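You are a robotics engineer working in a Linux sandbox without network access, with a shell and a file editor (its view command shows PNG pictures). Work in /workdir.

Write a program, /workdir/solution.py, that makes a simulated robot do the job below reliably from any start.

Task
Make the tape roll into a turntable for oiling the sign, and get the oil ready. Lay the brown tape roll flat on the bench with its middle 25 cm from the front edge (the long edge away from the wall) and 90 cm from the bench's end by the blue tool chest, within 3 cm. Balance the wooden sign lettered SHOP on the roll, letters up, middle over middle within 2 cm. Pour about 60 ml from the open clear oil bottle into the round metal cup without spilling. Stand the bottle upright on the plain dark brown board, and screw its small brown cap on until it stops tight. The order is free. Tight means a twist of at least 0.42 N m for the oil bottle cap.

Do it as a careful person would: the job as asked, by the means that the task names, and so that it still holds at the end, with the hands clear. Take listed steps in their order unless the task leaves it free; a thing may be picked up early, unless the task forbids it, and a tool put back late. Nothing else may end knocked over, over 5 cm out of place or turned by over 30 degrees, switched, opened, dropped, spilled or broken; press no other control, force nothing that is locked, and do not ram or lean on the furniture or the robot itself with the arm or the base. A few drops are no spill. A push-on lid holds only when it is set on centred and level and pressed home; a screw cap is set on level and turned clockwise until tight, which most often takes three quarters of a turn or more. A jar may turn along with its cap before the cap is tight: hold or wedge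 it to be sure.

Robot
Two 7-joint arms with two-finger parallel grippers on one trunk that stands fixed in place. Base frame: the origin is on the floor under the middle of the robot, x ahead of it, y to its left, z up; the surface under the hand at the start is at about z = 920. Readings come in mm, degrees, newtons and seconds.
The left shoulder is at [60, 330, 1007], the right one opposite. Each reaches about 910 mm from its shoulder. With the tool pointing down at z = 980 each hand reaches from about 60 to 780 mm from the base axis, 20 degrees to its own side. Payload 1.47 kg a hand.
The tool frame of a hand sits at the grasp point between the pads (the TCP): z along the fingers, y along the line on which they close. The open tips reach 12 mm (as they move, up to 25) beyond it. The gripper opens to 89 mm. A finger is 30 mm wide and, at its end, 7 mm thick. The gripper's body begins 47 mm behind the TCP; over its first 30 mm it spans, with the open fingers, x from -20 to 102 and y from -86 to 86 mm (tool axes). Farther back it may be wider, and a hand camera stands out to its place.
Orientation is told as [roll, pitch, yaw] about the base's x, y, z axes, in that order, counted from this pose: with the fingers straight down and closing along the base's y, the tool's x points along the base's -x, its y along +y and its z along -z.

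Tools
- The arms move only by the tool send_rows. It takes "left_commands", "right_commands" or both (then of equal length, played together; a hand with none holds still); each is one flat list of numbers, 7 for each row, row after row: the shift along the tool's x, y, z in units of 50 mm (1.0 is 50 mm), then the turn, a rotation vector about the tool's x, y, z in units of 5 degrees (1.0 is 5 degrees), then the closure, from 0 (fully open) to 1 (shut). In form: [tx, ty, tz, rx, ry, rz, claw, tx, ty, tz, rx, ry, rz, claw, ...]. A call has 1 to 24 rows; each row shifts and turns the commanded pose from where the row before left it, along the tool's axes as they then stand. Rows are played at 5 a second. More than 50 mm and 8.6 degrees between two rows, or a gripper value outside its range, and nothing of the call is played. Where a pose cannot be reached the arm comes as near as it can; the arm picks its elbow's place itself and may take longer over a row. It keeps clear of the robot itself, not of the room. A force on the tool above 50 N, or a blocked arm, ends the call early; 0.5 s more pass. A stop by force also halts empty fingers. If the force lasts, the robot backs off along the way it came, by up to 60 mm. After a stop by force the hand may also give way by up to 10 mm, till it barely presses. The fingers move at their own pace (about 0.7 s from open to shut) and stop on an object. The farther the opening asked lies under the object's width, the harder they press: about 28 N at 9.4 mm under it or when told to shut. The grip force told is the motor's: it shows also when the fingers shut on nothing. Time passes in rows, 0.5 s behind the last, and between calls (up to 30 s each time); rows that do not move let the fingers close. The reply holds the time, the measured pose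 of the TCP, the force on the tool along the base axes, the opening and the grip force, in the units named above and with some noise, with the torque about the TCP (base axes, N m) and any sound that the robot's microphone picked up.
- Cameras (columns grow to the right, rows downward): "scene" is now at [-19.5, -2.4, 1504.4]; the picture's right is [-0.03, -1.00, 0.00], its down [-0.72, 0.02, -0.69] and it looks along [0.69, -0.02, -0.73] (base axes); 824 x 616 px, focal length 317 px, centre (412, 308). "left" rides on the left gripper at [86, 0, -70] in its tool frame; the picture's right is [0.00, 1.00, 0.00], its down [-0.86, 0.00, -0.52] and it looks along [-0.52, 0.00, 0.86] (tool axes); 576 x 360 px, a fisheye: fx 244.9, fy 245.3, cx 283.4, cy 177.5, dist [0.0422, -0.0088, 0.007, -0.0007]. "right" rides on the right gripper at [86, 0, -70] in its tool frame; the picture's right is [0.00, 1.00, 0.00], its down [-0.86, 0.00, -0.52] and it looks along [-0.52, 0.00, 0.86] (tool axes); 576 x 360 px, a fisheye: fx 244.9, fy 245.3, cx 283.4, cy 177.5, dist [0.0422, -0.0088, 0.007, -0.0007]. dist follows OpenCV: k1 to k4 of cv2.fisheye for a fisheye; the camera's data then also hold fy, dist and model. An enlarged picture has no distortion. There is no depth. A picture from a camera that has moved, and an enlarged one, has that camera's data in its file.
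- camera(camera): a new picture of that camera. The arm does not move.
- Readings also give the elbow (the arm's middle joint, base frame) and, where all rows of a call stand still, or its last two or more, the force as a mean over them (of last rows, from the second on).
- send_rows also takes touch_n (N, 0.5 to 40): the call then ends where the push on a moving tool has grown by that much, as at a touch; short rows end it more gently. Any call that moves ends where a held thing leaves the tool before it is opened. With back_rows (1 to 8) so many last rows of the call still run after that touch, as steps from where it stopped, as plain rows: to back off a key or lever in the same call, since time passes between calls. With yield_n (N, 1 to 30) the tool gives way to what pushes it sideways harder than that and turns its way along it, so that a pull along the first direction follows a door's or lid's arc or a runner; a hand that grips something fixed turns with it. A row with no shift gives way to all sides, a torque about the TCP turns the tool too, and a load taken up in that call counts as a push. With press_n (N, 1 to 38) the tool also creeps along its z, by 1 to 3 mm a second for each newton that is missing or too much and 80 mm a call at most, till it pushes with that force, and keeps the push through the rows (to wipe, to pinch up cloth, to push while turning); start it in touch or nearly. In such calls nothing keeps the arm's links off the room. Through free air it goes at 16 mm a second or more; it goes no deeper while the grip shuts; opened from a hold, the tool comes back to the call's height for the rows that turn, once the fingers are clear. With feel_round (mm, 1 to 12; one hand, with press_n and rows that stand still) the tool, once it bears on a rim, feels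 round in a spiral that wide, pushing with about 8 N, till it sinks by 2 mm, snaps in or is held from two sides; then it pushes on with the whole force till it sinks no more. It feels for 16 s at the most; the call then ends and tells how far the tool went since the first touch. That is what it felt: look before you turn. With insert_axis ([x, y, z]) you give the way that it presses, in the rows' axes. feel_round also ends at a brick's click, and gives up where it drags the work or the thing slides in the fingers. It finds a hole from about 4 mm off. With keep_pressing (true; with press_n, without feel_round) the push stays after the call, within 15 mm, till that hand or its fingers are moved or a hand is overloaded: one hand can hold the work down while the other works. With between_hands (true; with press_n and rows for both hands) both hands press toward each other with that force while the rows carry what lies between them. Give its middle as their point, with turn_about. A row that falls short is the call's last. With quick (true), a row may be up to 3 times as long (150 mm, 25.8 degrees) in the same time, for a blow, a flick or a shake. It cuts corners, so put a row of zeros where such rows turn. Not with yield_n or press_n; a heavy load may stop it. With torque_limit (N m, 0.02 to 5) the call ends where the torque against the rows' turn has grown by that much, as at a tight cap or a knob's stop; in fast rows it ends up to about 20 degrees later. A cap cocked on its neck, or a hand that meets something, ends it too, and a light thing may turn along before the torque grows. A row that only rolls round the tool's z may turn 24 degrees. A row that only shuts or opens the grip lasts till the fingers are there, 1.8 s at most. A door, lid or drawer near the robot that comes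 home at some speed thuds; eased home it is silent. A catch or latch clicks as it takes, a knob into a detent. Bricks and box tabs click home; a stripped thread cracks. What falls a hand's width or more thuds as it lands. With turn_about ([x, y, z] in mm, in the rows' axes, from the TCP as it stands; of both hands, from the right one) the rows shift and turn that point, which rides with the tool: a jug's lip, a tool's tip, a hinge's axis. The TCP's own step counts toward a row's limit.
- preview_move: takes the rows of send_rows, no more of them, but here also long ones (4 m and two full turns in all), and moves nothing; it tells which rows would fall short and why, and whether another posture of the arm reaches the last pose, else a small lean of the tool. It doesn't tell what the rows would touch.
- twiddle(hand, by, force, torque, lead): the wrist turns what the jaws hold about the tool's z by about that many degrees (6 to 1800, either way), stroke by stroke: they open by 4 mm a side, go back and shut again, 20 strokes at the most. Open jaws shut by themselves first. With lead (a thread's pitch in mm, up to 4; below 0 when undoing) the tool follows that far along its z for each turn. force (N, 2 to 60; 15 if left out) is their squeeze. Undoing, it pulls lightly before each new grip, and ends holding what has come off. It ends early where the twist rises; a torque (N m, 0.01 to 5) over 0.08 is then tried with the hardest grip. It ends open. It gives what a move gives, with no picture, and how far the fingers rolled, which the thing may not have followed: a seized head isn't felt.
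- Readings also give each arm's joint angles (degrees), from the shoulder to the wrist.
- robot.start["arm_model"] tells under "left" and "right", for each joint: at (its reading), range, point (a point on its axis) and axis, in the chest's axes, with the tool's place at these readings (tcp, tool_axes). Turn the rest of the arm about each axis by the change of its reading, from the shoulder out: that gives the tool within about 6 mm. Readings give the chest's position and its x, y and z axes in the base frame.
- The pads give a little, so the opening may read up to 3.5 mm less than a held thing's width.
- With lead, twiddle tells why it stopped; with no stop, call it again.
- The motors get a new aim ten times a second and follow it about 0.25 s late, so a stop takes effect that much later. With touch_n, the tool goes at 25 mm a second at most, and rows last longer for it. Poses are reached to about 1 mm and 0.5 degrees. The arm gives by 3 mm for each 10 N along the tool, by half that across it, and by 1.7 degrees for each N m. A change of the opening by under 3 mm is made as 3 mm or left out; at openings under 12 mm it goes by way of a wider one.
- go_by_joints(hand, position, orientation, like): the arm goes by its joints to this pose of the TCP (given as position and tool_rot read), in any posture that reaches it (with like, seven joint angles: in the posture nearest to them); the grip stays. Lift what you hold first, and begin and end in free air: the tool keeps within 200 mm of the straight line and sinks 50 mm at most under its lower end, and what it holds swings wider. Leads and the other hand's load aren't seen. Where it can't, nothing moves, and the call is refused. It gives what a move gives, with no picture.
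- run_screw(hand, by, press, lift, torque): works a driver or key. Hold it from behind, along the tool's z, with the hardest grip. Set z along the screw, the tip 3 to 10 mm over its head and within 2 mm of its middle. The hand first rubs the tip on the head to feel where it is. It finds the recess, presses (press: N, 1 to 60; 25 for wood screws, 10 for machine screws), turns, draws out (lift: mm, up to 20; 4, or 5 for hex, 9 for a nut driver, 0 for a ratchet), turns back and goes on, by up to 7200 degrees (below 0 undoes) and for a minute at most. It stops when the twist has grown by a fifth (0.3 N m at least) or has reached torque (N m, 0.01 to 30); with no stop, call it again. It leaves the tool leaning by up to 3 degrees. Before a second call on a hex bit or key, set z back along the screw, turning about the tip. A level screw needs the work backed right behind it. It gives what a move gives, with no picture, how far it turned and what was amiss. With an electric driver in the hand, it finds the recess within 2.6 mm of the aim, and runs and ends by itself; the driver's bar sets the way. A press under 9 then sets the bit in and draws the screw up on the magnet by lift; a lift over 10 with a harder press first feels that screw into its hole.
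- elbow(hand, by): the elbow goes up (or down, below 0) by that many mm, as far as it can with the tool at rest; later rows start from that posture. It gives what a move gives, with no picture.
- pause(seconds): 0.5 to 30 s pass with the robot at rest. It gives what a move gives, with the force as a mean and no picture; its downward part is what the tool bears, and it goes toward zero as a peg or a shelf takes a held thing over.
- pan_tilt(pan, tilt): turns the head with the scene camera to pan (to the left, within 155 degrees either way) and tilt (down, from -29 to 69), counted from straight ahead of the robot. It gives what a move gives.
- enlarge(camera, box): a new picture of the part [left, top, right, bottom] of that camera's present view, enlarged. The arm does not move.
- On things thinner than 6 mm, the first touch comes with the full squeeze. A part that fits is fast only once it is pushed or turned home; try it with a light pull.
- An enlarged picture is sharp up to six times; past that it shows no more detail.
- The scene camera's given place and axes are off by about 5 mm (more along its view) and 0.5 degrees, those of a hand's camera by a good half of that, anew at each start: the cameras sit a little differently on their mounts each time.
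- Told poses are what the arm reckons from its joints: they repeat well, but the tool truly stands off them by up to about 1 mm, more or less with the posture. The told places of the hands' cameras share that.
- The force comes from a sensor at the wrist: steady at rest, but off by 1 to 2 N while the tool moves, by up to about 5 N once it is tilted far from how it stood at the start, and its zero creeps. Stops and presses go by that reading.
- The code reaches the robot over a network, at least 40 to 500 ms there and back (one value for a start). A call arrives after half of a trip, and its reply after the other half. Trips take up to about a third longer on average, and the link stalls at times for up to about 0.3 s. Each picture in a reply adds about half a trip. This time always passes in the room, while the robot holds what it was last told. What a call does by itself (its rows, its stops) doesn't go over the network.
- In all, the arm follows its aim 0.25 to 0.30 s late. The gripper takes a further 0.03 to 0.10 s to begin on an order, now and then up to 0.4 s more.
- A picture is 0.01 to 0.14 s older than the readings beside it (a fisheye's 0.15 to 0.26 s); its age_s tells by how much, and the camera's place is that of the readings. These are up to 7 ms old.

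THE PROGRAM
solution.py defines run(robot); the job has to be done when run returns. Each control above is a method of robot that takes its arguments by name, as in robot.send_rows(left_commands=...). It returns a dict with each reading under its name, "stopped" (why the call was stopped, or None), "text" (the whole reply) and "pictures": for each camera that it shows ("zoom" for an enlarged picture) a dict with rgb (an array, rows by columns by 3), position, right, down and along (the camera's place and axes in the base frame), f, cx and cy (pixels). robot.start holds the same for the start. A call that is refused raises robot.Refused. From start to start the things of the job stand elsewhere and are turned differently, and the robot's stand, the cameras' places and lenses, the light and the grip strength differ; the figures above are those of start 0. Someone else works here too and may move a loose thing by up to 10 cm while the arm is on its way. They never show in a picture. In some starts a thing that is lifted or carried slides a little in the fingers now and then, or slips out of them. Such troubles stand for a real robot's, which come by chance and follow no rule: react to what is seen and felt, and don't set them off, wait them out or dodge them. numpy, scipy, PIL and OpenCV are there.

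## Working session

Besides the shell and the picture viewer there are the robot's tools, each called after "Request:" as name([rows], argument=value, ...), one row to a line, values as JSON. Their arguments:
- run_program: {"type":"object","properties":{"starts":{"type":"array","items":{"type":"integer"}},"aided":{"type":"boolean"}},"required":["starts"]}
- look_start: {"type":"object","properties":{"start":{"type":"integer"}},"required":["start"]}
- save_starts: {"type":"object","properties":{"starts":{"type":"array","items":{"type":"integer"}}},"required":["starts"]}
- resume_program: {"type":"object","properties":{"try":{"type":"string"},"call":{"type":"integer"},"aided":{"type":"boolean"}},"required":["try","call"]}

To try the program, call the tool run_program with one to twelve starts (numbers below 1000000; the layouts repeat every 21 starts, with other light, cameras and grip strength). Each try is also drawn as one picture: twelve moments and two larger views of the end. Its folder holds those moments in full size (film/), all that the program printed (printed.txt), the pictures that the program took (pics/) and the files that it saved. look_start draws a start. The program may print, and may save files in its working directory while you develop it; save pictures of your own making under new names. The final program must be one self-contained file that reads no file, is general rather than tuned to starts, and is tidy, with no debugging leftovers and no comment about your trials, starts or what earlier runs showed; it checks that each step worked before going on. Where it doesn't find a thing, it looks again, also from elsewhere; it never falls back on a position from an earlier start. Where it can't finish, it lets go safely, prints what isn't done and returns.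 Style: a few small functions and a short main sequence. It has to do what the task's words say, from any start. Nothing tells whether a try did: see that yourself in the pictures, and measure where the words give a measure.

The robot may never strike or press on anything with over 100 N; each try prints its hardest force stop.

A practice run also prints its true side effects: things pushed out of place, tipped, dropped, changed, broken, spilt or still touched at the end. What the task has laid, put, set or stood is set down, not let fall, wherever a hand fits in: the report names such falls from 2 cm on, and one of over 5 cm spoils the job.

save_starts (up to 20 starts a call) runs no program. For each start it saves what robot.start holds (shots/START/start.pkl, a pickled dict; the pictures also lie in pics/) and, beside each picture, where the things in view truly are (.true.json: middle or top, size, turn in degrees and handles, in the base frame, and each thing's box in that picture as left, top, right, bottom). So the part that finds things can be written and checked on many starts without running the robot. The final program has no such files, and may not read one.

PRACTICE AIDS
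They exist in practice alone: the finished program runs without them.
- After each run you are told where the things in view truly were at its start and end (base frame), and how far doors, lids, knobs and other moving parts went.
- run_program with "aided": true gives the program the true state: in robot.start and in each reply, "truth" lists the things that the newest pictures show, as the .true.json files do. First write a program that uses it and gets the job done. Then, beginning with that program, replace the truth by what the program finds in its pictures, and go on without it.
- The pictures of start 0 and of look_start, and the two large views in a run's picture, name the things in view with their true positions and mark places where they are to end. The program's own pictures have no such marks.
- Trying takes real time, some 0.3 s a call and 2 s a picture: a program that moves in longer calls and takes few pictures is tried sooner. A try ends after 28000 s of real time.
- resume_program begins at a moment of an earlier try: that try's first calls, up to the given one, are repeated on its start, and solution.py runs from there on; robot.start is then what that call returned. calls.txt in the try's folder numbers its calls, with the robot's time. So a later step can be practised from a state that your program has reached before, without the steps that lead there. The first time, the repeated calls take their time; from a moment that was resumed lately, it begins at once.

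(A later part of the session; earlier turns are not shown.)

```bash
                require(tilt < 105 and arm.holds(), 'no more oil comes from the bottle')
                before, then = amount, arm.reply['time']
                arm.move(pouring_pose(arm, cup, yaw, tilt))
                amount = poured()
                flow = (amount - before) / (arm.reply['time'] - then)
            tilt -= 14
            arm.move(pouring_pose(arm, cup, yaw, tilt))
            amount = poured()
    finally:
        arm.send([pouring_pose(arm, cup, yaw, t) for t in np.linspace(tilt, 0, 14)[1:]], step=20)
    return f'{amount:.0f} ml'


def stand_for_capping(job):
    """Stand the bottle within both hands' reach, and take a fresh, upright hold of it."""
    arm = job.left
    job.take_bottle()
    job.survey()
    place, yaw = job.capping_spot()
    job.carry(arm, place, yaw)
    job.set_down(arm, place, yaw)
    arm.aim_at('bottle')
    arm.feel(arm.pose(place, yaw))
    job.close_on(arm, 'bottle')


def find_neck(job, yaw):
    """Look at the neck with the hand turned both ways, which also tells its camera's own error."""
    job.hand_error = np.zeros(3)
    views = [job.look_down('bottle', turn, 25) for turn in (yaw - 180, yaw)]
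    require(all(views), 'the neck of the bottle was not seen')
    job.hand_error = job.right.axes.T @ (views[1].place - views[0].place) / 2
    return (views[0].place + views[1].place) / 2


def put_cap_on(job):
    arm = job.right
    stand_for_capping(job)
    yaw = arm.polar(job.left.place)[1] - 90
    arm.grip(GRIPS['cap'][0])
    seat = find_neck(job, yaw) + 159 * UP
    job.pick('cap')
    job.carry(arm, seat, yaw, least=BOTTLE_TALL + 22)
    arm.move(arm.pose(seat + 24 * UP, yaw))
    arm.feel(arm.pose(seat - 10 * UP, yaw), step=2)
    if arm.holds() and arm.place[2] > seat[2] + 4:
        arm.send([(arm.position, arm.axes)], press_n=8, feel_round=4)
    require(arm.holds() and abs(arm.place[2] - seat[2]) < 13, 'the cap did not go onto the neck')
    job.release(arm, at_height(arm.place, seat[2]))
    del job.things['cap']
    job.things['capped bottle'] = job.things.pop('bottle')
    job.bottle = job.left.held = 'capped bottle'


def tighten_cap(job):
    arm = job.right
    job.take_bottle()
    neck = job.known('capped bottle').place + 158 * UP
    if apart(arm.position, neck) > 10:
        arm.grip(GRIPS['cap'][0])
        neck = job.settled('capped bottle', lambda: job.look_down('capped bottle', arm.polar(neck)[1] - 90)).place + 158 * UP
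        arm.move((neck + 60 * UP, arm.axes))
    arm.aim_at('cap')
    arm.feel((at_height(arm.position, neck[2] + arm.foot[2]), arm.axes))
    arm.reply = job.robot.twiddle(hand='right', by=720, force=20, torque=CAP_TORQUE, lead=3)
    require('rose to the torque' in arm.reply['text'], 'the cap did not become tight')
    arm.grip(GRIPS['cap'][0])
    arm.park()


def stand_on_board(job):
    arm = job.left
    job.take_bottle()
    for _ in range(3):
        board = job.watch('board')
        if apart(arm.place, board.place) < 8:
            break
        yaw = job.side_yaw(board.place + 18 * UP, job.others('capped bottle', 'board'))[1]
        job.carry(arm, board.place, yaw, least=45)
    job.set_down(arm, board.place + KINDS['board'].tall * UP, arm.yaw)
    arm.park()
    stood = job.watch('capped bottle')
    require(gaps(stood.place, 'board', board)[0] < -30, 'the bottle is not wholly on the board')


def put(job, name, place):
    """Take a thing with the right hand, set it down at a place, and see where it came to lie."""
    arm = job.right
    job.pick(name)
    free, yaw = job.top_yaw(place, np.arange(0, 360, 10), OPEN, job.others(name, 'tape'), arm.yaw)
    require(free > 0, f'there is no room for the {name}')
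    job.carry(arm, place, yaw)
    job.set_down(arm, place, yaw)
    arm.move(arm.pose(place + 50 * UP, yaw))
    return job.sight(name)


def lay_tape(job):
    job.survey()
    tape = put(job, 'tape', job.goal)
    require(apart(tape.place, job.goal) < 12, 'the tape roll is not at its place')


def balance_sign(job):
    tape = job.watch('tape') if apart(job.known('sign').place, job.goal) > 150 else job.things.get('tape', Thing(job.goal))
    top = tape.place + KINDS['tape'].tall * UP
    sign = put(job, 'sign', top)
    require(np.linalg.norm(sign.place - top) < 11 and not sign.tilt.any(), 'the sign does not lie level on the roll')


def attempt(job, step):
    """Do a step; after trouble, free the hands, look the bench over and try again."""
    for count in range(ATTEMPTS):
        try:
            if count and step not in (measure_bench, find_things):
                job.search()
            result = step(job)
            print(step.__name__, 'done', result or '')
            return True
        except (Trouble, job.robot.Refused) as trouble:
            print(f'{step.__name__}: {trouble}')
            free_hands(job)
    return False


def free_hands(job):
    for arm in (job.right, job.left):
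        try:
            job.let_go(arm)
        except (Trouble, job.robot.Refused) as trouble:
            print(f'freeing the {arm.hand} hand: {trouble}')


def run(robot):
    job = Job(robot)
    robot.pan_tilt(pan=0, tilt=48)
    job.wide = robot.camera(camera='scene')['pictures']['scene']
    ready = attempt(job, measure_bench) and attempt(job, find_things)
    undone = []
    for steps in ([pour_oil, put_cap_on, tighten_cap, stand_on_board], [lay_tape, balance_sign]):
        while ready and steps and attempt(job, steps[0]):
            steps.pop(0)
        undone += [step.__name__.replace('_', ' ') for step in steps]
    free_hands(job)
    print('Not done: ' + ', '.join(undone) if undone else 'The job is done.')
E
cat > dev/wrap.py <<'E'

# ---------------- development wrapper ----------------
import pickle, time as _time, traceback
_NAMES={'tape':'tape roll','sign':'engraved shop sign','bottle':'finishing oil bottle','capped bottle':'finishing oil bottle','cup':'oil cup','board':'walnut blank','cap':'oil bottle cap'}
_f=None
def dbg(*a):
    global _f
    if _f is None: _f=open('debug.txt','w')
    with np.printoptions(precision=1,suppress=True,linewidth=250): print(*a,file=_f,flush=True)
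class Log:
    def __init__(s,robot): s.robot=robot; s.start=robot.start; s.Refused=robot.Refused; s.truth={}; s.n=0; s.t=0; s.note(robot.start,'start',{})
    def note(s,r,name,kw):
        for t in r.get('truth',[]):
            o=s.truth.get(t['name']); s.truth[t['name']]=t
            if o and 'centre' in t and np.linalg.norm(np.subtract(o['centre'],t['centre']))>1.5: dbg('      T',t['name'],t['centre'],t.get('yaw'),t.get('tilt'))
        extra=[l for l in r['text'].split('\n') if not l.startswith(('left_','right_','time','chest','head','left joints','right joints','the enl','stops so','taken')) and 'times; it has' not in l]
        h=kw.get('hand') or ('left' if 'left_commands' in kw else 'right' if 'right_commands' in kw else None)
        if h: dbg('   ',s.n,name[:4],h[0],r['time'],*[str(r.get(h+'_'+k)).replace(', ',' ') for k in('position','tool_rot','ft_force','finger_gap')],np.round(r[h+'_joint angles']).astype(int),'e',int(r[h+'_elbow'][2]),extra or '')
        elif extra: dbg('   ',s.n,name,extra)
    def __getattr__(s,name):
        def f(**kw):
            s.n+=1
            try: r=getattr(s.robot,name)(**kw)
            except s.Refused as e: dbg('   ',s.n,name,'REFUSED',e,kw); raise
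            s.note(r,name,kw); return r
        return f
_run,_find,_level,_print=run,find,oil_level,print
def find(name,pics,centre,half):
    t0=_time.process_time(); k=KINDS[name]; f=_find(name,pics,centre,half); t=LOG.truth.get(_NAMES[name])
    dbg('  F',LOG.n,name,'hand' if pics[0].get('model') else 'head',*((f.place,f.yaw,'%.2f'%f.score,f.tilt if f.tilt.any() else '') if f else ('NONE',centre)),*(('err',f.place[:2]-t['centre'][:2]) if f and t else ()),'%.1fs'%(_time.process_time()-t0))
    return f
def oil_level(pic,cup):
    l=_level(pic,cup); dbg('  level',LOG.n,'%.2f'%l); return l
def print(*a,**k):
    if 'file' not in k: dbg('#',LOG.n,*a)
    _print(*a,**k)
_mb=measure_bench
def measure_bench(job):
    _mb(job); top=LOG.truth.get('bench wing top'); dbg('goal',job.goal,job.front,top and job.goal[:2]-top['top'][:2]+(235,270))
def run(robot):
    global LOG
    LOG=Log.__new__(Log); LOG.__init__(robot)
    try: _run(LOG)
    except Exception: dbg(traceback.format_exc()); raise
E
cat > dev/t5.py <<'E'
import sys,time; sys.path.insert(0,'/workdir/dev')
from ds import *; from main import *
np.set_printoptions(precision=1,suppress=True,linewidth=200)
for d in sel('corner','left'):
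    pic=load(d['file']); top=d['bench']['top']
    f=edge_points(pic,grid((290,560,BENCH),(170,110),2)[:,::4].swapaxes(0,1)); fr=np.median(f[:,0])
    e=edge_points(pic,grid((fr+130,780,BENCH),(100,200),2)[::4,::-1])
    print(len(f),np.percentile(f[:,0]-top[0]+485,[0,20,50,80,100]),len(e),np.percentile(e[:,1]-top[1]-630,[0,20,50,80,100]))
for n,tag,zm in (('cap','cap near',0),('sign','sign near',0),('sign','sign put',0),('sign','end',1),('bottle','bottle front scene',1),('capped bottle','capped scene',1),('capped bottle','capped',0),('bottle','neck',0)):
    print(n,tag,end=': '); t0=time.time()
    for d in sel(tag,None,bool(zm)):
        if 'start0' in d['run']: continue
        t=d['truth'][n.split()[-1]]; c=np.array([*t['centre'][:2],920 if tag not in('sign put','end') else 955])
        f=find(n,[load(d['file'])],c+[10,-8,0],110)
        print(*((f.place-t['centre']+[0,0,t['size'][2]/2],'%.2f'%f.score,f.tilt if f.tilt.any() else '') if f else ['NONE']),end=' ')
    print('%.1fs'%((time.time()-t0)/7))
E
python dev/t5.py
```

```text
28 [1.  1.  1.  2.2 3. ] 26 [-2.  0.  0.  0.  0.]
28 [1. 1. 1. 3. 3.] 26 [2. 2. 4. 4. 4.]
28 [-5. -3. -3. -1. -1.] 26 [4. 4. 4. 6. 6.]
28 [1. 3. 3. 3. 3.] 26 [-4. -4. -2. -2.  0.]
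28 [-3. -3. -1. -1. -1.] 26 [0. 0. 0. 0. 0.]
28 [-7. -5. -5. -5. -3.] 26 [-6. -6. -6. -6. -6.]
28 [-5. -5. -5. -3. -3.] 26 [4. 4. 5. 6. 6.]
28 [-7. -7. -5. -5. -5.] 26 [2. 2. 4. 4. 4.]
cap cap near: [ 0.5 -2.2  0. ] 0.53  [-0.6  1.2  0. ] 0.60  [-0.5  1.3  0. ] 0.49  [ 1.1 -1.2  0. ] 0.55  [ 0.2 -0.6  0. ] 0.49  [0.7 2.9 0. ] 0.48  [-2.6 -0.2  0. ] 0.52  0.2s
sign sign near: [-0.6 -1.5  0. ] 0.44  [3.9 5.  9.8] 0.37 [ -0. -14.   0.] [-1.3 -0.5  0. ] 0.52  [-0.9 -3.   0. ] 0.46  [ 0.  -1.1  0. ] 0.56  [1. 2. 0.] 0.53  [-0.6 -1.3  0. ] 0.43  2.2s
sign sign put: [ 0.  -1.7  0. ] 0.45  [0.8 0.9 0. ] 0.40  NONE [-1.2 -3.   0. ] 0.48  NONE [ 1.4  2.8 -1.6] 0.36 [11.   0.9  0. ] [-2.5 -0.1  0. ] 0.50  3.0s
sign end: [-5.  3.  0.] 0.58  [5. 1. 0.] 0.56  [ 44.8  -7.4 -32.2] 0.34 [ 5.9 -1.1  0. ] [-1.2  1.   0. ] 0.54  NONE NONE [-1. -7.  0.] 0.55  3.4s
bottle bottle front scene: [-6.7  4.   0. ] 0.37  [ 2.6 -2.5  0. ] 0.37  [6.5 4.1 0. ] 0.37  [-1.5  1.7  0. ] 0.37  [-5.7 -6.6  0. ] 0.33  [-3.9  0.4  0. ] 0.31  [-2.1 -5.8  0. ] 0.34  2.5s
capped bottle capped scene: [-8.1  3.   0. ] 0.32  [ 1.5 -0.   0. ] 0.32  [8.2 4.4 0. ] 0.38  [-1.3  1.1  0. ] 0.31  [-12.3  -3.7   0. ] 0.28  [-3.  1.  0.] 0.31  [-1.9 -4.7  0. ] 0.35  3.5s
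capped bottle capped: [-3.  -1.4  0. ] 0.29  [-2.  -1.6  0. ] 0.29  [-0.2  0.8  0. ] 0.25  [-3.8 -2.7  0. ] 0.28  [ 1.6 -1.   0. ] 0.25  [2.  0.6 0. ] 0.30  [-2.8 -0.6  0. ] 0.29  1.2s
bottle neck: [-1.2  0.3  0. ] 0.32  [1.4 1.5 0. ] 0.30  [-1.6 -0.7  0. ] 0.27  [ 0.1 -0.9  0. ] 0.33  [-0.2  0.9  0. ] 0.32  [-2.4  3.8  0. ] 0.24  [-1.5 -0.9  0. ] 0.20  1.0s
```

```bash
cd /workdir && ls && ls dev runs && cat dev/main.py
```

```text
dev
pics
runs
shots
solution.py
start0
dev:
aided.py
aik.py
base.py
col.py
ds.py
io_.py
lay.py
main.py
mont.py
nom.py
rect.py
t1.py
t3.py
t4.py
t5.py
tc.py
tc2.py
tv.py
tv2.py
vis.py
vol.py
wrap.py

runs:
004_start0
005_start3
006_start3
007_start3
008_start3
009_start0
009_start1
009_start11
009_start12
009_start16
009_start2
009_start5
009_start9
"""Make the tape roll a turntable for the sign, and get the oil ready.

The left hand holds the bottle from the side; the right hand takes cap, tape and sign from above.
Lengths are in mm, angles in degrees. The place of a thing is the middle of its underside.
"""
from collections import namedtuple

import cv2
import numpy as np
from scipy.ndimage import gaussian_filter1d, maximum_filter1d
from scipy.spatial.transform import Rotation
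from scipy.stats import siegelslopes

BENCH = 920.0
UP = np.array([0.0, 0.0, 1.0])
DOWNWARD = np.diag([-1.0, 1.0, -1.0])
SHOULDER = {'left': np.array([60, 330, 1007]), 'right': np.array([60, -330, 1007])}
WORK_MIDDLE, WORK_HALF = np.array([540.0, -50.0, BENCH]), (310, 570)
FROM_FRONT, FROM_END = 250, 900
DOSE, CUP_ML_PER_MM, CAP_TORQUE = 60, 6.05, 0.55
OPEN, BOTTLE_TALL, CARRY_HEIGHT, MARGIN = 89, 168, 34, 12
ATTEMPTS = 5


class Trouble(Exception):
    """A step did not go as it should."""


def require(condition, complaint):
    if not condition:
        raise Trouble(complaint)


# Geometry

def unit(angle):
    angle = np.radians(angle)
    return np.stack([np.cos(angle), np.sin(angle), 0 * angle], -1)


def polar(vector):
    return np.hypot(vector[0], vector[1]), np.degrees(np.arctan2(vector[1], vector[0]))


def apart(a, b):
    return polar(a - b)[0]


def at_height(place, z):
    return np.array([place[0], place[1], z])


def turned(vector):
    return Rotation.from_rotvec(vector, degrees=True).as_matrix()


def lean(yaw, pitch):
    """Tool axes with the fingers pointing along yaw, pitch below the level; the camera trails."""
    return turned(yaw * UP) @ turned([0, pitch - 90, 0]) @ DOWNWARD


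def from_above(position, yaw):
    """Right tool axes that point down, leaning outward only as far as the arm's length demands."""
    offset = position - SHOULDER['right']
    distance, bearing = polar(offset)
    out = np.radians(np.arange(0, 45, 0.5))
    wrist = np.hypot(distance - 247 * np.sin(out) - 76 * np.cos(out),
                     offset[2] + 247 * np.cos(out) - 76 * np.sin(out))
    return turned(np.degrees(out[np.argmax(wrist < 638)]) * unit(bearing - 90)) @ lean(yaw, 90)


def hand_outline(gap):
    """Points on the fingers, links, camera and wrist, in tool axes."""
    y = gap / 2
    corners = [(15, y + 8, 15), (15, y + 14, -12), (12, y + 28, -32), (12, 0.6 * y + 59, -55), (25, 50, -50)]
    corners += [(x, y, z) for x, y in ((55, 0), (40, 40), (0, 55)) for z in (-95, -140, -190, -240)]
    camera = [(45, 12, -55), (75, 16, -50), (102, 16, -67), (90, 16, -90)]
    half = np.array(corners + [(-x, y, z) for x, y, z in corners] + camera)
    return np.vstack([half, half * [1, -1, 1]])


# The things: outlines are distances to a shape, negative inside; tones are relative to the bench

def disc(u, v, radius):
    return np.hypot(u, v) - radius


def box(u, v, half_length, half_width):
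    return np.maximum(abs(u) - half_length, abs(v) - half_width)


def letters(u, v):
    strokes = {-54: ('top', 'mid', 'foot', 'upper left', 'lower right'), -18: ('left', 'right', 'mid'),
               18: ('left', 'right', 'top', 'foot'), 54: ('left', 'top', 'mid', 'upper right')}
    bars = {'top': (0, 20, 11, 0), 'mid': (0, 0, 11, 0), 'foot': (0, -20, 11, 0), 'left': (-11, 0, 0, 20),
            'right': (11, 0, 0, 20), 'upper left': (-11, 10, 0, 10), 'upper right': (11, 10, 0, 10),
            'lower right': (11, -10, 0, 10)}
    return np.min([box(u - middle - a, v - b, w, h) for middle, names in strokes.items()
                   for a, b, w, h in map(bars.get, names)], 0) - 2.2


def bottle(u, v, h):
    return disc(u, v, np.interp(h, (96, 149, 152), (31, 14, 17)))


# top: height of the face that is matched; turns: after how many degrees it looks the same;
# sure: the least score that counts as seen; marks: what is drawn on that face
Kind = namedtuple('Kind', 'top tall radius turns sure outline side_tone marks')
KINDS = {
    'cup': Kind(60, 60, 52, 1, 0.3, lambda u, v, h: disc(u, v, 42 + h / 6.3), (-0.1, 0, -0.03),
                [(lambda u, v: disc(u, v, 51.5), (-0.7, -0.22, -0.15))]),
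    'cap': Kind(16, 16, 17, 1, 0.33, lambda u, v, h: disc(u, v, 17), (-1, 0.05, -0.05),
                [(lambda u, v: disc(u, v, 17), (-0.55, 0, -0.11))]),
    'tape': Kind(35, 35, 36, 1, 0.25, lambda u, v, h: disc(u, v, 36), (-0.7, -0.03, 0.07),
                 [(lambda u, v: disc(u, v, 35), (-0.45, -0.06, 0.07)),
                  (lambda u, v: disc(u, v, 23), (-1.25, -0.07, 0.03))]),
    'board': Kind(18, 18, 90, 180, 0.3, lambda u, v, h: box(u, v, 75, 50), (-0.75, 0.07, -0.07),
                  [(lambda u, v: box(u, v, 75, 50), (-0.7, 0.07, -0.07))]),
    'sign': Kind(18, 18, 102, 360, 0.33, lambda u, v, h: box(u, v, 95, 37.5), (-0.3, 0.08, 0.18),
                 [(lambda u, v: box(u, v, 95, 37.5), (-0.15, 0.05, 0.2)), (letters, (-0.8, 0.08, 0.05))]),
    'bottle': Kind(153, BOTTLE_TALL, 17, 1, 0.19, bottle, (-0.3, -0.06, -0.12),
                   [(lambda u, v: abs(disc(u, v, 15.1)) - 1.9, (-0.7, 0, -0.08))]),
    'capped bottle': Kind(172, 172, 17, 1, 0.19, bottle, (-0.3, -0.06, -0.12),
                          [(lambda u, v: disc(u, v, 17), (-0.55, 0, -0.11))]),
    'left hand': Kind(0, 300, 0, 0, 0, lambda u, v, h: box(u + 160, v, 160, 88), None, None),
}
# Opening before the grip, height of the grasp point, and the width that the fingers then feel
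GRIPS = {'cap': (55, 26, 33.5), 'tape': (OPEN, 28, 70), 'sign': (OPEN, 21, 75),
         'bottle': (OPEN, 78, 60.5), 'capped bottle': (OPEN, 78, 60.5)}
Thing = namedtuple('Thing', 'place yaw score tilt', defaults=(0, 0, np.zeros(3)))


def gaps(points, name, thing):
    """How far points lie beside a thing, and how far above it."""
    kind, offset = KINDS[name], points - thing.place
    height = offset[..., 2]
    beside = kind.outline(offset @ unit(thing.yaw), offset @ unit(thing.yaw + 90), np.minimum(height, kind.tall))
    return beside, height - kind.tall


def room(points, things):
    """Least distance from a set of points (the last but one axis) to the things."""
    return np.min([np.maximum(*gaps(points, *item)).min(-1) for item in things.items()], 0)


def lift_over(points, things):
    """How far a set of points has to rise to pass over the things."""
    pairs = [gaps(points, *item) for item in things.items()]
    return np.max([np.where(beside < MARGIN, MARGIN - above, 0).max(-1) for beside, above in pairs], 0)


def underside(name, thing):
    points = grid((0, 0, 0), (96, 48), 6).reshape(-1, 3)
    points = points[KINDS[name].outline(points[:, 0], points[:, 1], 0) < 2]
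    return thing.place + points @ (turned(thing.tilt) @ turned(thing.yaw * UP)).T


# Seeing: a picture is turned into a top view, and a drawing of the thing is matched to it

def grid(centre, half, step):
    x, y = (np.arange(-(h // step), h // step + 1) * step for h in np.broadcast_to(half, 2))
    return np.stack(np.broadcast_arrays(centre[0] + x[:, None], centre[1] + y, centre[2]), -1)


def project(pic, points):
    x, y, z = ((points - pic['position']) @ pic[axis] for axis in ('right', 'down', 'along'))
    scale = 1 / np.maximum(z, 1e-3)
    if pic.get('model') == 'fisheye':
        radius = np.hypot(x, y) + 1e-9
        angle = np.arctan2(radius, z)
        scale = angle * np.polyval([*pic['dist'][::-1], 1], angle ** 2) / radius
    return np.stack([pic['cx'] + pic['f'] * x * scale, pic['cy'] + pic.get('fy', pic['f']) * y * scale], -1)


def swung(pic, pivot, turn):
    """The picture as if its camera had been turned about a pivot."""
    matrix = turned(turn)
    axes = {axis: matrix @ pic[axis] for axis in ('right', 'down', 'along')}
    return dict(pic, position=pivot + matrix @ (pic['position'] - pivot), **axes)


def tones(rgb):
    """Lightness, red against green, and green against blue, on a log scale."""
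    return np.log(rgb + np.float32(4)) @ np.float32([[1 / 3, 1, 0], [1 / 3, -1, 1], [1 / 3, 0, -1]])


def sample(pics, points, step=0):
    """Tones at a grid of points, relative to the bench's own; NaN where no picture shows them."""
    view = np.full(points.shape, np.nan, np.float32)
    for pic in pics:
        everything = tones(pic['rgb'][::4, ::4])
        wooden = (everything[..., 1] > 0.1) & (everything[..., 2] > 0.17)
        bench = np.median(everything[wooden], 0) if wooden.any() else np.median(everything, (0, 1))
        pixel = np.linalg.norm(points.mean((0, 1)) - pic['position']) / pic['f']
        rgb = cv2.GaussianBlur(np.float32(pic['rgb']), (0, 0), max(0.3, 0.4 * step / pixel))
        where = np.float32(project(pic, points).clip(-9, 9999))
        seen = tones(cv2.remap(rgb, where, None, cv2.INTER_LINEAR, borderValue=(np.nan,) * 3)) - bench
        view = np.where(np.isnan(view), seen, view)
    return view


def edges(view, step):
    """Edge strength and direction; the angle is doubled, so dark-to-light equals light-to-dark."""
    view = cv2.GaussianBlur(view * np.float32([1, 2, 2]), (0, 0), max(0.7, 0.6 / step))
    along_x, along_y = np.nan_to_num(np.gradient(view, step, axis=(0, 1)))
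    slope = along_x + 1j * along_y
    return (slope ** 2).sum(-1) / ((abs(slope) ** 2).sum(-1) + 0.05 ** 2)


def likeness(view, tone):
    return np.nan_to_num(1 / (1 + (((view - tone) / (0.4, 0.1, 0.16)) ** 2).sum(-1) / 2))


def correlate(image, kernel):
    return cv2.matchTemplate(np.float32(image), np.float32(kernel), cv2.TM_CCORR)


def draw(kind, yaw, cells, step, eye):
    """Masks and tones of a thing in the plane of its top, with its sides if an eye is given."""
    points = grid((0, 0, 0), (cells + 0.6) * step, step / 2)
    axes = np.stack([unit(yaw), unit(yaw + 90)], 1)
    labels = np.full(points.shape[:2], -1)
    if eye is not None:
        for height in np.linspace(0, kind.top, 16):
            lower = (points + (points - eye) * (kind.top - height) / eye[2]) @ axes
            labels[kind.outline(lower[..., 0], lower[..., 1], height) < 0] = 0
    for label, (shape, _) in enumerate(kind.marks, 1):
        labels[shape(points @ axes[:, 0], points @ axes[:, 1]) < 0] = label
    palette = [kind.side_tone] + [tone for _, tone in kind.marks]
    return [(cv2.resize(np.float32(labels == label), (2 * cells + 1,) * 2, interpolation=cv2.INTER_AREA), tone)
            for label, tone in enumerate(palette) if (labels == label).any()]


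def match(kind, pics, centre, half, step, yaws, with_sides):
    """Places round a centre, with the best score and yaw of the thing's drawing at each."""
    top = centre + kind.top * UP
    eye = pics[0]['position'] - top
    sides = kind.top * (0.1 + polar(eye)[0] / (eye[2] + kind.top)) if with_sides else 0
    cells = int((kind.radius + sides + 5) / step)
    view = sample(pics, grid(top, (np.floor_divide(half, step) + cells + 0.5) * step, step), step)
    seen, scores = edges(view, step), []
    for yaw in yaws:
        faces = draw(kind, yaw, cells, step, eye if with_sides else None)
        drawn = edges(sum(mask[..., None] * np.float32(tone) for mask, tone in faces), step)
        outline = (correlate(seen.real, drawn.real) + correlate(seen.imag, drawn.imag)) / abs(drawn).sum()
        colour = np.mean([correlate(likeness(view, tone), mask / mask.sum()) for mask, tone in faces], 0)
        scores.append(outline * colour)
    return grid(centre, half, step).reshape(-1, 3), np.max(scores, 0).ravel(), yaws[np.argmax(scores, 0).ravel()]


def refine(kind, pics, rough, half, spin):
    """The best fit of the whole thing near a rough pose."""
    pics = [swung(pic, rough.place, -rough.tilt) for pic in pics]
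    yaws = rough.yaw + np.linspace(-spin, spin, 7 if kind.turns > 1 else 1)
    places, scores, yaws = match(kind, pics, rough.place, half, np.clip(kind.radius / 50, 0.7, 1.5), yaws, True)
    best = scores.argmax()
    weights = (scores - scores[best] + 0.02).clip(0) * (np.linalg.norm(places - places[best], axis=1) < 4)
    place = rough.place + turned(rough.tilt) @ (np.average(places, 0, weights) - rough.place)
    return Thing(place, yaws[best], scores[best], rough.tilt)


def leanings(sign):
    """The ways a sign may rest on another thing: level, or with one edge on the bench."""
    yield sign._replace(place=at_height(sign.place, BENCH))
    yield sign._replace(place=at_height(sign.place, BENCH + KINDS['tape'].tall))
    for axis, half, angles in ((90, 95, (6, 11, 16, 21)), (0, 37.5, (14, 24, 34))):
        for angle in np.concatenate([angles, np.negative(angles)]):
            place = at_height(sign.place, BENCH + half * np.sin(np.radians(abs(angle))))
            yield sign._replace(place=place, tilt=angle * unit(sign.yaw + axis))


def find(name, pics, centre, half):
    """The thing as the pictures show it within half of the centre, or None."""
    kind = KINDS[name]
    step = np.clip(kind.radius / 25, 1.25, 2.5)
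    places, scores, yaws = match(kind, pics, centre, half, step, np.arange(0, kind.turns, 6), False)
    fits = []
    for _ in range(6 if kind.radius < 30 else 3):
        peak = scores.argmax()
        scores[np.linalg.norm(places - places[peak], axis=1) < 20] = -1
        fits.append(refine(kind, pics, Thing(places[peak], yaws[peak]), kind.radius / 5 + 3, 4.5))
    best = max(fits, key=lambda fit: fit.score)
    if name == 'sign' and 0.1 < best.score < kind.sure + 0.05:
        best = max([best] + [refine(kind, pics, pose, 60, 7.5) for pose in leanings(best)], key=lambda fit: fit.score)
    return best if best.score > kind.sure else None


def edge_points(pic, points):
    """In each row of a grid that leads from the floor onto the bench, the point where the bench begins."""
    view = sample([pic], points, 2)
    wooden = likeness(view * (0.3, 1, 1), (0, 0, 0))
    rise = gaussian_filter1d(np.where(np.isnan(view[..., 0]), np.nan, wooden), 2, axis=1, order=1)
    rise = np.nan_to_num(rise)
    return np.array([row[r.argmax()] for row, r in zip(points, rise) if r.max() > 0.06]).reshape(-1, 3)


def oil_level(pic, cup):
    """Height of the oil's edge on the far wall of the cup."""
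    heights = np.arange(8, 52, 0.1)
    around = unit(polar(cup - pic['position'])[1] + np.linspace(-50, 50, 90))
    wall = cup + around * (39.8 + heights[:, None, None] / 6.3) + heights[:, None, None] * UP
    rise = 10 * gaussian_filter1d(sample([pic], wall) @ (1, 0, -1), 6, axis=0, order=1)
    edge = np.nan_to_num(rise).clip(-0.05, 0.15).mean(1)
    require(edge.max() > 0.085, 'the oil in the cup cannot be seen')
    return np.average(heights, weights=(edge - 0.6 * edge.max()).clip(0) * (abs(heights - heights[edge.argmax()]) < 2))


class Arm:
    """One arm, with what it holds. The foot is the place of that thing in tool axes."""
< truncated lines 355-601 >
...g(place)), things)
            if standing < MARGIN or self.right.polar(place)[0] > 570:
                continue
            beside, yaw = self.side_yaw(place, things)
            around = {**self.others('bottle', 'cap'), 'bottle': Thing(place), 'left hand': Thing(place, yaw)}
            fetching = self.top_yaw(cap.place, np.arange(0, 360, 20), GRIPS['cap'][0], around, -150)[0]
            merit = min(standing, 30) + 2 * min(beside, 12) + 2 * min(fetching, 20)
            spots.append((merit - 0.04 * apart(place, WORK_MIDDLE - (100, -50, 0)), place, yaw))
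        require(spots, 'there is no free spot for capping')
        return max(spots, key=lambda spot: spot[0])[1:]

    # Handling

    def close_on(self, arm, name):
        thing = self.things[name]
        arm.grip(0)
        arm.held, arm.origin = name, (thing.place, arm.yaw)
        arm.load = (underside(name, thing) - arm.position) @ arm.axes
        require(arm.holds(), f'the fingers did not close on the {name}')

    def take_bottle(self):
        arm = self.left
        if arm.held:
            return
        arm.aim_at(self.bottle)
        for _ in range(3):
            aim = self.known(self.bottle).place
            yaw = self.side_yaw(aim, self.others(self.bottle))[1]
            high, near = (arm.pose(aim - back * unit(yaw) + up * UP, yaw) for back, up in APPROACH[:2])
            arm.swing(high[0], yaw, 30)
            arm.move(near)
            place = self.watch(self.bottle).place
            if apart(place, aim) < 15:
                break
            arm.move(high)
        require(apart(place, aim) < 15, 'the bottle does not stay in its place')
        arm.move(arm.pose(place - APPROACH[1][0] * unit(yaw) + APPROACH[1][1] * UP, yaw))
        for back, up in APPROACH[2:]:
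            if arm.feel(arm.pose(place - back * unit(yaw) + up * UP, yaw)) > 5:
                self.blocked.append(yaw)
                raise Trouble('the hand met something on its way to the bottle')
        self.close_on(arm, self.bottle)

    def pick(self, name):
        arm = self.right
        arm.grip(GRIPS[name][0])
        thing = self.sight(name)
        yaw = self.grasp_yaw(name)
        axes = turned(thing.tilt) @ arm.pose(thing.place, yaw)[1]
        position = thing.place - axes @ arm.foot
        arm.move(arm.pose(thing.place + 60 * UP, yaw))
        arm.move((position - 30 * axes[:, 2], axes))
        require(arm.feel((position, axes)) < 5, f'the fingers came down on something at the {name}')
        self.close_on(arm, name)

    def check_hold(self, arm):
        """Make sure that a carried thing is still in the fingers, and the bottle at its height in them."""
        sunk = 0
        seen = arm is self.left and self.glance(arm.held, arm.place, 60)
        if seen:
            eye = self.wide['position'] - seen.place - KINDS[arm.held].top * UP
            distance, bearing = polar(eye)
            sunk = (seen.place - arm.place) @ unit(bearing) * eye[2] / distance
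        if sunk > MARGIN:
            arm.foot = arm.foot - arm.axes.T @ UP * sunk
        require(arm.holds() and sunk <= MARGIN, f'the {arm.held} slipped')

    def route(self, arm, goal, yaw, least):
        """Places and yaws that take the held thing to above a goal, as low as the things between allow."""
        start, things = at_height(arm.place, BENCH), self.others(arm.held)
        way, routes = at_height(goal, BENCH) - start, []
        t = np.linspace(0, 1, int(max(polar(way)[0] / 18, abs(yaw - arm.yaw) / 7)) + 3)
        yaws = arm.yaw + t * (yaw - arm.yaw)
        for bow in (0, 50, -50, 100, -100):
            places = start + np.outer(t, way) + np.outer(bow * np.sin(np.pi * t), unit(polar(way)[1] + 90))
            if bow and (places[:, 0].min() < self.front + 45 or places[:, 0].max() > max(start[0], goal[0]) + 20):
                continue
            points = np.array([arm.points(p, y, GRIPS[arm.held][2]) for p, y in zip(places, yaws)])
            lifts = maximum_filter1d(np.maximum(least, lift_over(points, things)), 3)
            routes.append((lifts.max() + lifts.mean() + 0.1 * abs(bow), places + np.outer(lifts, UP)))
        return list(zip(min(routes, key=lambda route: route[0])[1], yaws))

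    def carry(self, arm, goal, yaw, least=CARRY_HEIGHT):
        route = self.route(arm, goal, yaw, least)
        for first in range(-1, len(route), 2):
            arm.move(*[arm.pose(*stop) for stop in route[max(first, 0):first + 2]], step=15)
            self.check_hold(arm)

    def set_down(self, arm, place, yaw):
        """Lower the held thing until it bears on what is under it, and open the hand."""
        arm.move(arm.pose(at_height(place, arm.place[2]), yaw))
        for _ in range(2):
            if arm.place[2] > place[2] + 3 and arm.holds():
                arm.feel(arm.pose(place - 8 * UP, yaw), step=3)
        require(arm.holds(), f'the {arm.held} slipped')
        require(-7 < arm.place[2] - place[2] < 15, f'the {arm.held} did not come to rest where it should')
        self.release(arm, place)

    def release(self, arm, place):
        name, arm.held = arm.held, None
        self.things[name] = Thing(place, arm.yaw)
        arm.grip(GRIPS[name][0])
        arm.foot = arm.axes.T @ (place - arm.position)

    def let_go(self, arm):
        """Put down whatever is in the fingers on a level place, and withdraw the hand."""
        if arm.held:
            arm.reply = self.robot.pause(seconds=1)
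        if arm.held and arm.read('finger_gap') > 15:
            if arm is self.left and not arm.holds():
                arm.foot = arm.axes.T @ (at_height(arm.place, min(arm.place[2], BENCH)) - arm.position)
            if room(underside(arm.held, Thing(at_height(arm.place, BENCH), arm.yaw)), self.others(arm.held)) < 3:
                least = max(CARRY_HEIGHT, arm.place[2] - BENCH)
                arm.send([arm.pose(*stop) for stop in self.route(arm, *arm.origin, least)], step=15)
            arm.feel(arm.pose(at_height(arm.place, BENCH - 8), arm.yaw))
            self.release(arm, at_height(arm.place, BENCH))
        elif arm.held:
            self.things[arm.held], arm.held = Thing(at_height(arm.place, BENCH), arm.yaw), None
        arm.rise()
        arm.grip(OPEN)
        arm.park()


# The steps

def measure_bench(job):
    """Find the bench's edges, and from them the place for the tape roll."""
    job.left.swing(np.array([520, 560, 1230]), 110, 90)
    job.right.swing(np.array([430, -170, 1230]), -180, 90)
    at_end, in_middle = job.left.picture(), job.right.picture()
    front = np.vstack([edge_points(pic, grid((290, y, BENCH), (170, 110), 2)[:, ::4].swapaxes(0, 1))
                       for pic, y in ((at_end, 560), (in_middle, -170))])
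    require(np.ptp(front[:, 1]) > 600 if len(front) > 30 else False, 'the front edge of the bench was not found')
    slope, job.front = siegelslopes(front[:, 0], front[:, 1])
    along = np.array([slope, 1, 0]) / np.hypot(slope, 1)
    end = edge_points(at_end, grid((job.front + 130, 780, BENCH), (100, 200), 2)[::4, ::-1])
    require(len(end) > 12, 'the end of the bench was not found')
    on_front = np.array([job.front, 0, BENCH])
    job.goal = on_front + (np.median((end - on_front) @ along) - FROM_END) * along + FROM_FRONT * np.cross(along, UP)
    job.left.park()
    job.right.park()


def find_things(job):
    """Find the things, and true the head camera's aim by the right hand's close look at the tape roll."""
    job.search()
    close = job.sight('tape').place
    job.right.park()
    far = job.watch('tape').place
    require(apart(close, far) < 30, 'the tape roll moved between two looks')
    seen, true = (place + KINDS['tape'].top * UP - job.wide['position'] for place in (far, close))
    job.head_error = job.head_error + np.degrees(np.cross(seen, true) / np.linalg.norm(seen) / np.linalg.norm(true))
    job.search()


def pouring_pose(arm, cup, yaw, tilt):
    """The bottle tipped by rolling the hand, with its mouth over the cup and its base clear of the rim."""
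    angle, upright = np.radians(tilt), lean(yaw, 30)
    axes = upright @ turned(np.degrees(np.arccos((np.cos(angle) - 0.25) / 0.75)) * UP)
    axis = upright.T @ UP
    height = BOTTLE_TALL * np.cos(angle) + 31 * np.sin(angle) + np.interp(tilt, (35, 55), (82, 55))
    mouth = cup + max(115, height) * UP - 10 * at_height(axes @ axis, 0)
    return mouth - axes @ (arm.foot + BOTTLE_TALL * axis), axes


def pour_oil(job):
    """Tip the bottle bit by bit, watching the oil rise in the cup, and slow the flow towards the end."""
    arm = job.left
    job.take_bottle()
    cup = job.watch('cup').place
    distance, bearing = arm.polar(cup)
    yaw = bearing - np.interp(distance, (300, 500, 650), (90, 70, 55))
    job.carry(arm, cup, yaw)
    tilt = 60

    def poured():
        level = oil_level(job.zoom(cup + 40 * UP, 0), cup)
        job.first_level = job.first_level or level
        return (level - job.first_level) * CUP_ML_PER_MM

    try:
        arm.move(*[pouring_pose(arm, cup, yaw, t) for t in np.linspace(0, tilt, 12)], step=20)
        cup = job.watch('cup').place
        amount = poured()
        while amount < DOSE - 6:
            tilt, flow = max(tilt, 68), 0
            while amount + 1.2 * flow < DOSE:
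                if flow < np.clip((DOSE - amount) / 6, 1.5, 5):
                    tilt += 2 if flow < 0.7 else 1
                require(tilt < 105 and arm.holds(), 'no more oil comes from the bottle')
                before, then = amount, arm.reply['time']
                arm.move(pouring_pose(arm, cup, yaw, tilt))
                amount = poured()
                flow = (amount - before) / (arm.reply['time'] - then)
            tilt -= 14
            arm.move(pouring_pose(arm, cup, yaw, tilt))
            amount = poured()
    finally:
        arm.send([pouring_pose(arm, cup, yaw, t) for t in np.linspace(tilt, 0, 14)[1:]], step=20)
    return f'{amount:.0f} ml'


def stand_for_capping(job):
    """Stand the bottle within both hands' reach, and take a fresh, upright hold of it."""
    arm = job.left
    job.take_bottle()
    job.survey()
    place, yaw = job.capping_spot()
    job.carry(arm, place, yaw)
    job.set_down(arm, place, yaw)
    arm.aim_at('bottle')
    arm.feel(arm.pose(place, yaw))
    job.close_on(arm, 'bottle')


def find_neck(job, yaw):
    """Look at the neck with the hand turned both ways, which also tells its camera's own error."""
    job.hand_error = np.zeros(3)
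    views = [job.look_down('bottle', turn, 25) for turn in (yaw - 180, yaw)]
    require(all(views), 'the neck of the bottle was not seen')
    job.hand_error = job.right.axes.T @ (views[1].place - views[0].place) / 2
    return (views[0].place + views[1].place) / 2


def put_cap_on(job):
    arm = job.right
    stand_for_capping(job)
    yaw = arm.polar(job.left.place)[1] - 90
    arm.grip(GRIPS['cap'][0])
    seat = find_neck(job, yaw) + 159 * UP
    job.pick('cap')
    job.carry(arm, seat, yaw, least=BOTTLE_TALL + 22)
    arm.move(arm.pose(seat + 24 * UP, yaw))
    arm.feel(arm.pose(seat - 10 * UP, yaw), step=2)
    if arm.holds() and arm.place[2] > seat[2] + 4:
        arm.send([(arm.position, arm.axes)], press_n=8, feel_round=4)
    require(arm.holds() and abs(arm.place[2] - seat[2]) < 13, 'the cap did not go onto the neck')
    job.release(arm, at_height(arm.place, seat[2]))
    del job.things['cap']
    job.things['capped bottle'] = job.things.pop('bottle')
    job.bottle = job.left.held = 'capped bottle'


def tighten_cap(job):
    arm = job.right
    job.take_bottle()
    neck = job.known('capped bottle').place + 158 * UP
    if apart(arm.position, neck) > 10:
        arm.grip(GRIPS['cap'][0])
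        neck = job.settled('capped bottle', lambda: job.look_down('capped bottle', arm.polar(neck)[1] - 90)).place + 158 * UP
        arm.move((neck + 60 * UP, arm.axes))
    arm.aim_at('cap')
    arm.feel((at_height(arm.position, neck[2] + arm.foot[2]), arm.axes))
    arm.reply = job.robot.twiddle(hand='right', by=720, force=20, torque=CAP_TORQUE, lead=3)
    require('rose to the torque' in arm.reply['text'], 'the cap did not become tight')
    arm.grip(GRIPS['cap'][0])
    arm.park()


def stand_on_board(job):
    arm = job.left
    job.take_bottle()
    for _ in range(3):
        board = job.watch('board')
        if apart(arm.place, board.place) < 8:
            break
        yaw = job.side_yaw(board.place + 18 * UP, job.others('capped bottle', 'board'))[1]
        job.carry(arm, board.place, yaw, least=45)
    job.set_down(arm, board.place + KINDS['board'].tall * UP, arm.yaw)
    arm.park()
    stood = job.watch('capped bottle')
    require(gaps(stood.place, 'board', board)[0] < -30, 'the bottle is not wholly on the board')


def put(job, name, place):
    """Take a thing with the right hand, set it down at a place, and see where it came to lie."""
    arm = job.right
    job.pick(name)
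    free, yaw = job.top_yaw(place, np.arange(0, 360, 10), OPEN, job.others(name, 'tape'), arm.yaw)
    require(free > 0, f'there is no room for the {name}')
    job.carry(arm, place, yaw)
    job.set_down(arm, place, yaw)
    arm.move(arm.pose(place + 50 * UP, yaw))
    return job.sight(name)


def lay_tape(job):
    job.survey()
    tape = put(job, 'tape', job.goal)
    require(apart(tape.place, job.goal) < 12, 'the tape roll is not at its place')


def balance_sign(job):
    tape = job.watch('tape') if apart(job.known('sign').place, job.goal) > 150 else job.things.get('tape', Thing(job.goal))
    top = tape.place + KINDS['tape'].tall * UP
    sign = put(job, 'sign', top)
    require(np.linalg.norm(sign.place - top) < 11 and not sign.tilt.any(), 'the sign does not lie level on the roll')


def attempt(job, step):
    """Do a step; after trouble, free the hands, look the bench over and try again."""
    for count in range(ATTEMPTS):
        try:
            if count and step not in (measure_bench, find_things):
                job.search()
            result = step(job)
            print(step.__name__, 'done', result or '')
            return True
        except (Trouble, job.robot.Refused) as trouble:
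            print(f'{step.__name__}: {trouble}')
            free_hands(job)
    return False


def free_hands(job):
    for arm in (job.right, job.left):
        try:
            job.let_go(arm)
        except (Trouble, job.robot.Refused) as trouble:
            print(f'freeing the {arm.hand} hand: {trouble}')


def run(robot):
    job = Job(robot)
    robot.pan_tilt(pan=0, tilt=48)
    job.wide = robot.camera(camera='scene')['pictures']['scene']
    ready = attempt(job, measure_bench) and attempt(job, find_things)
    undone = []
    for steps in ([pour_oil, put_cap_on, tighten_cap, stand_on_board], [lay_tape, balance_sign]):
        while ready and steps and attempt(job, steps[0]):
            steps.pop(0)
        undone += [step.__name__.replace('_', ' ') for step in steps]
    free_hands(job)
    print('Not done: ' + ', '.join(undone) if undone else 'The job is done.')
```

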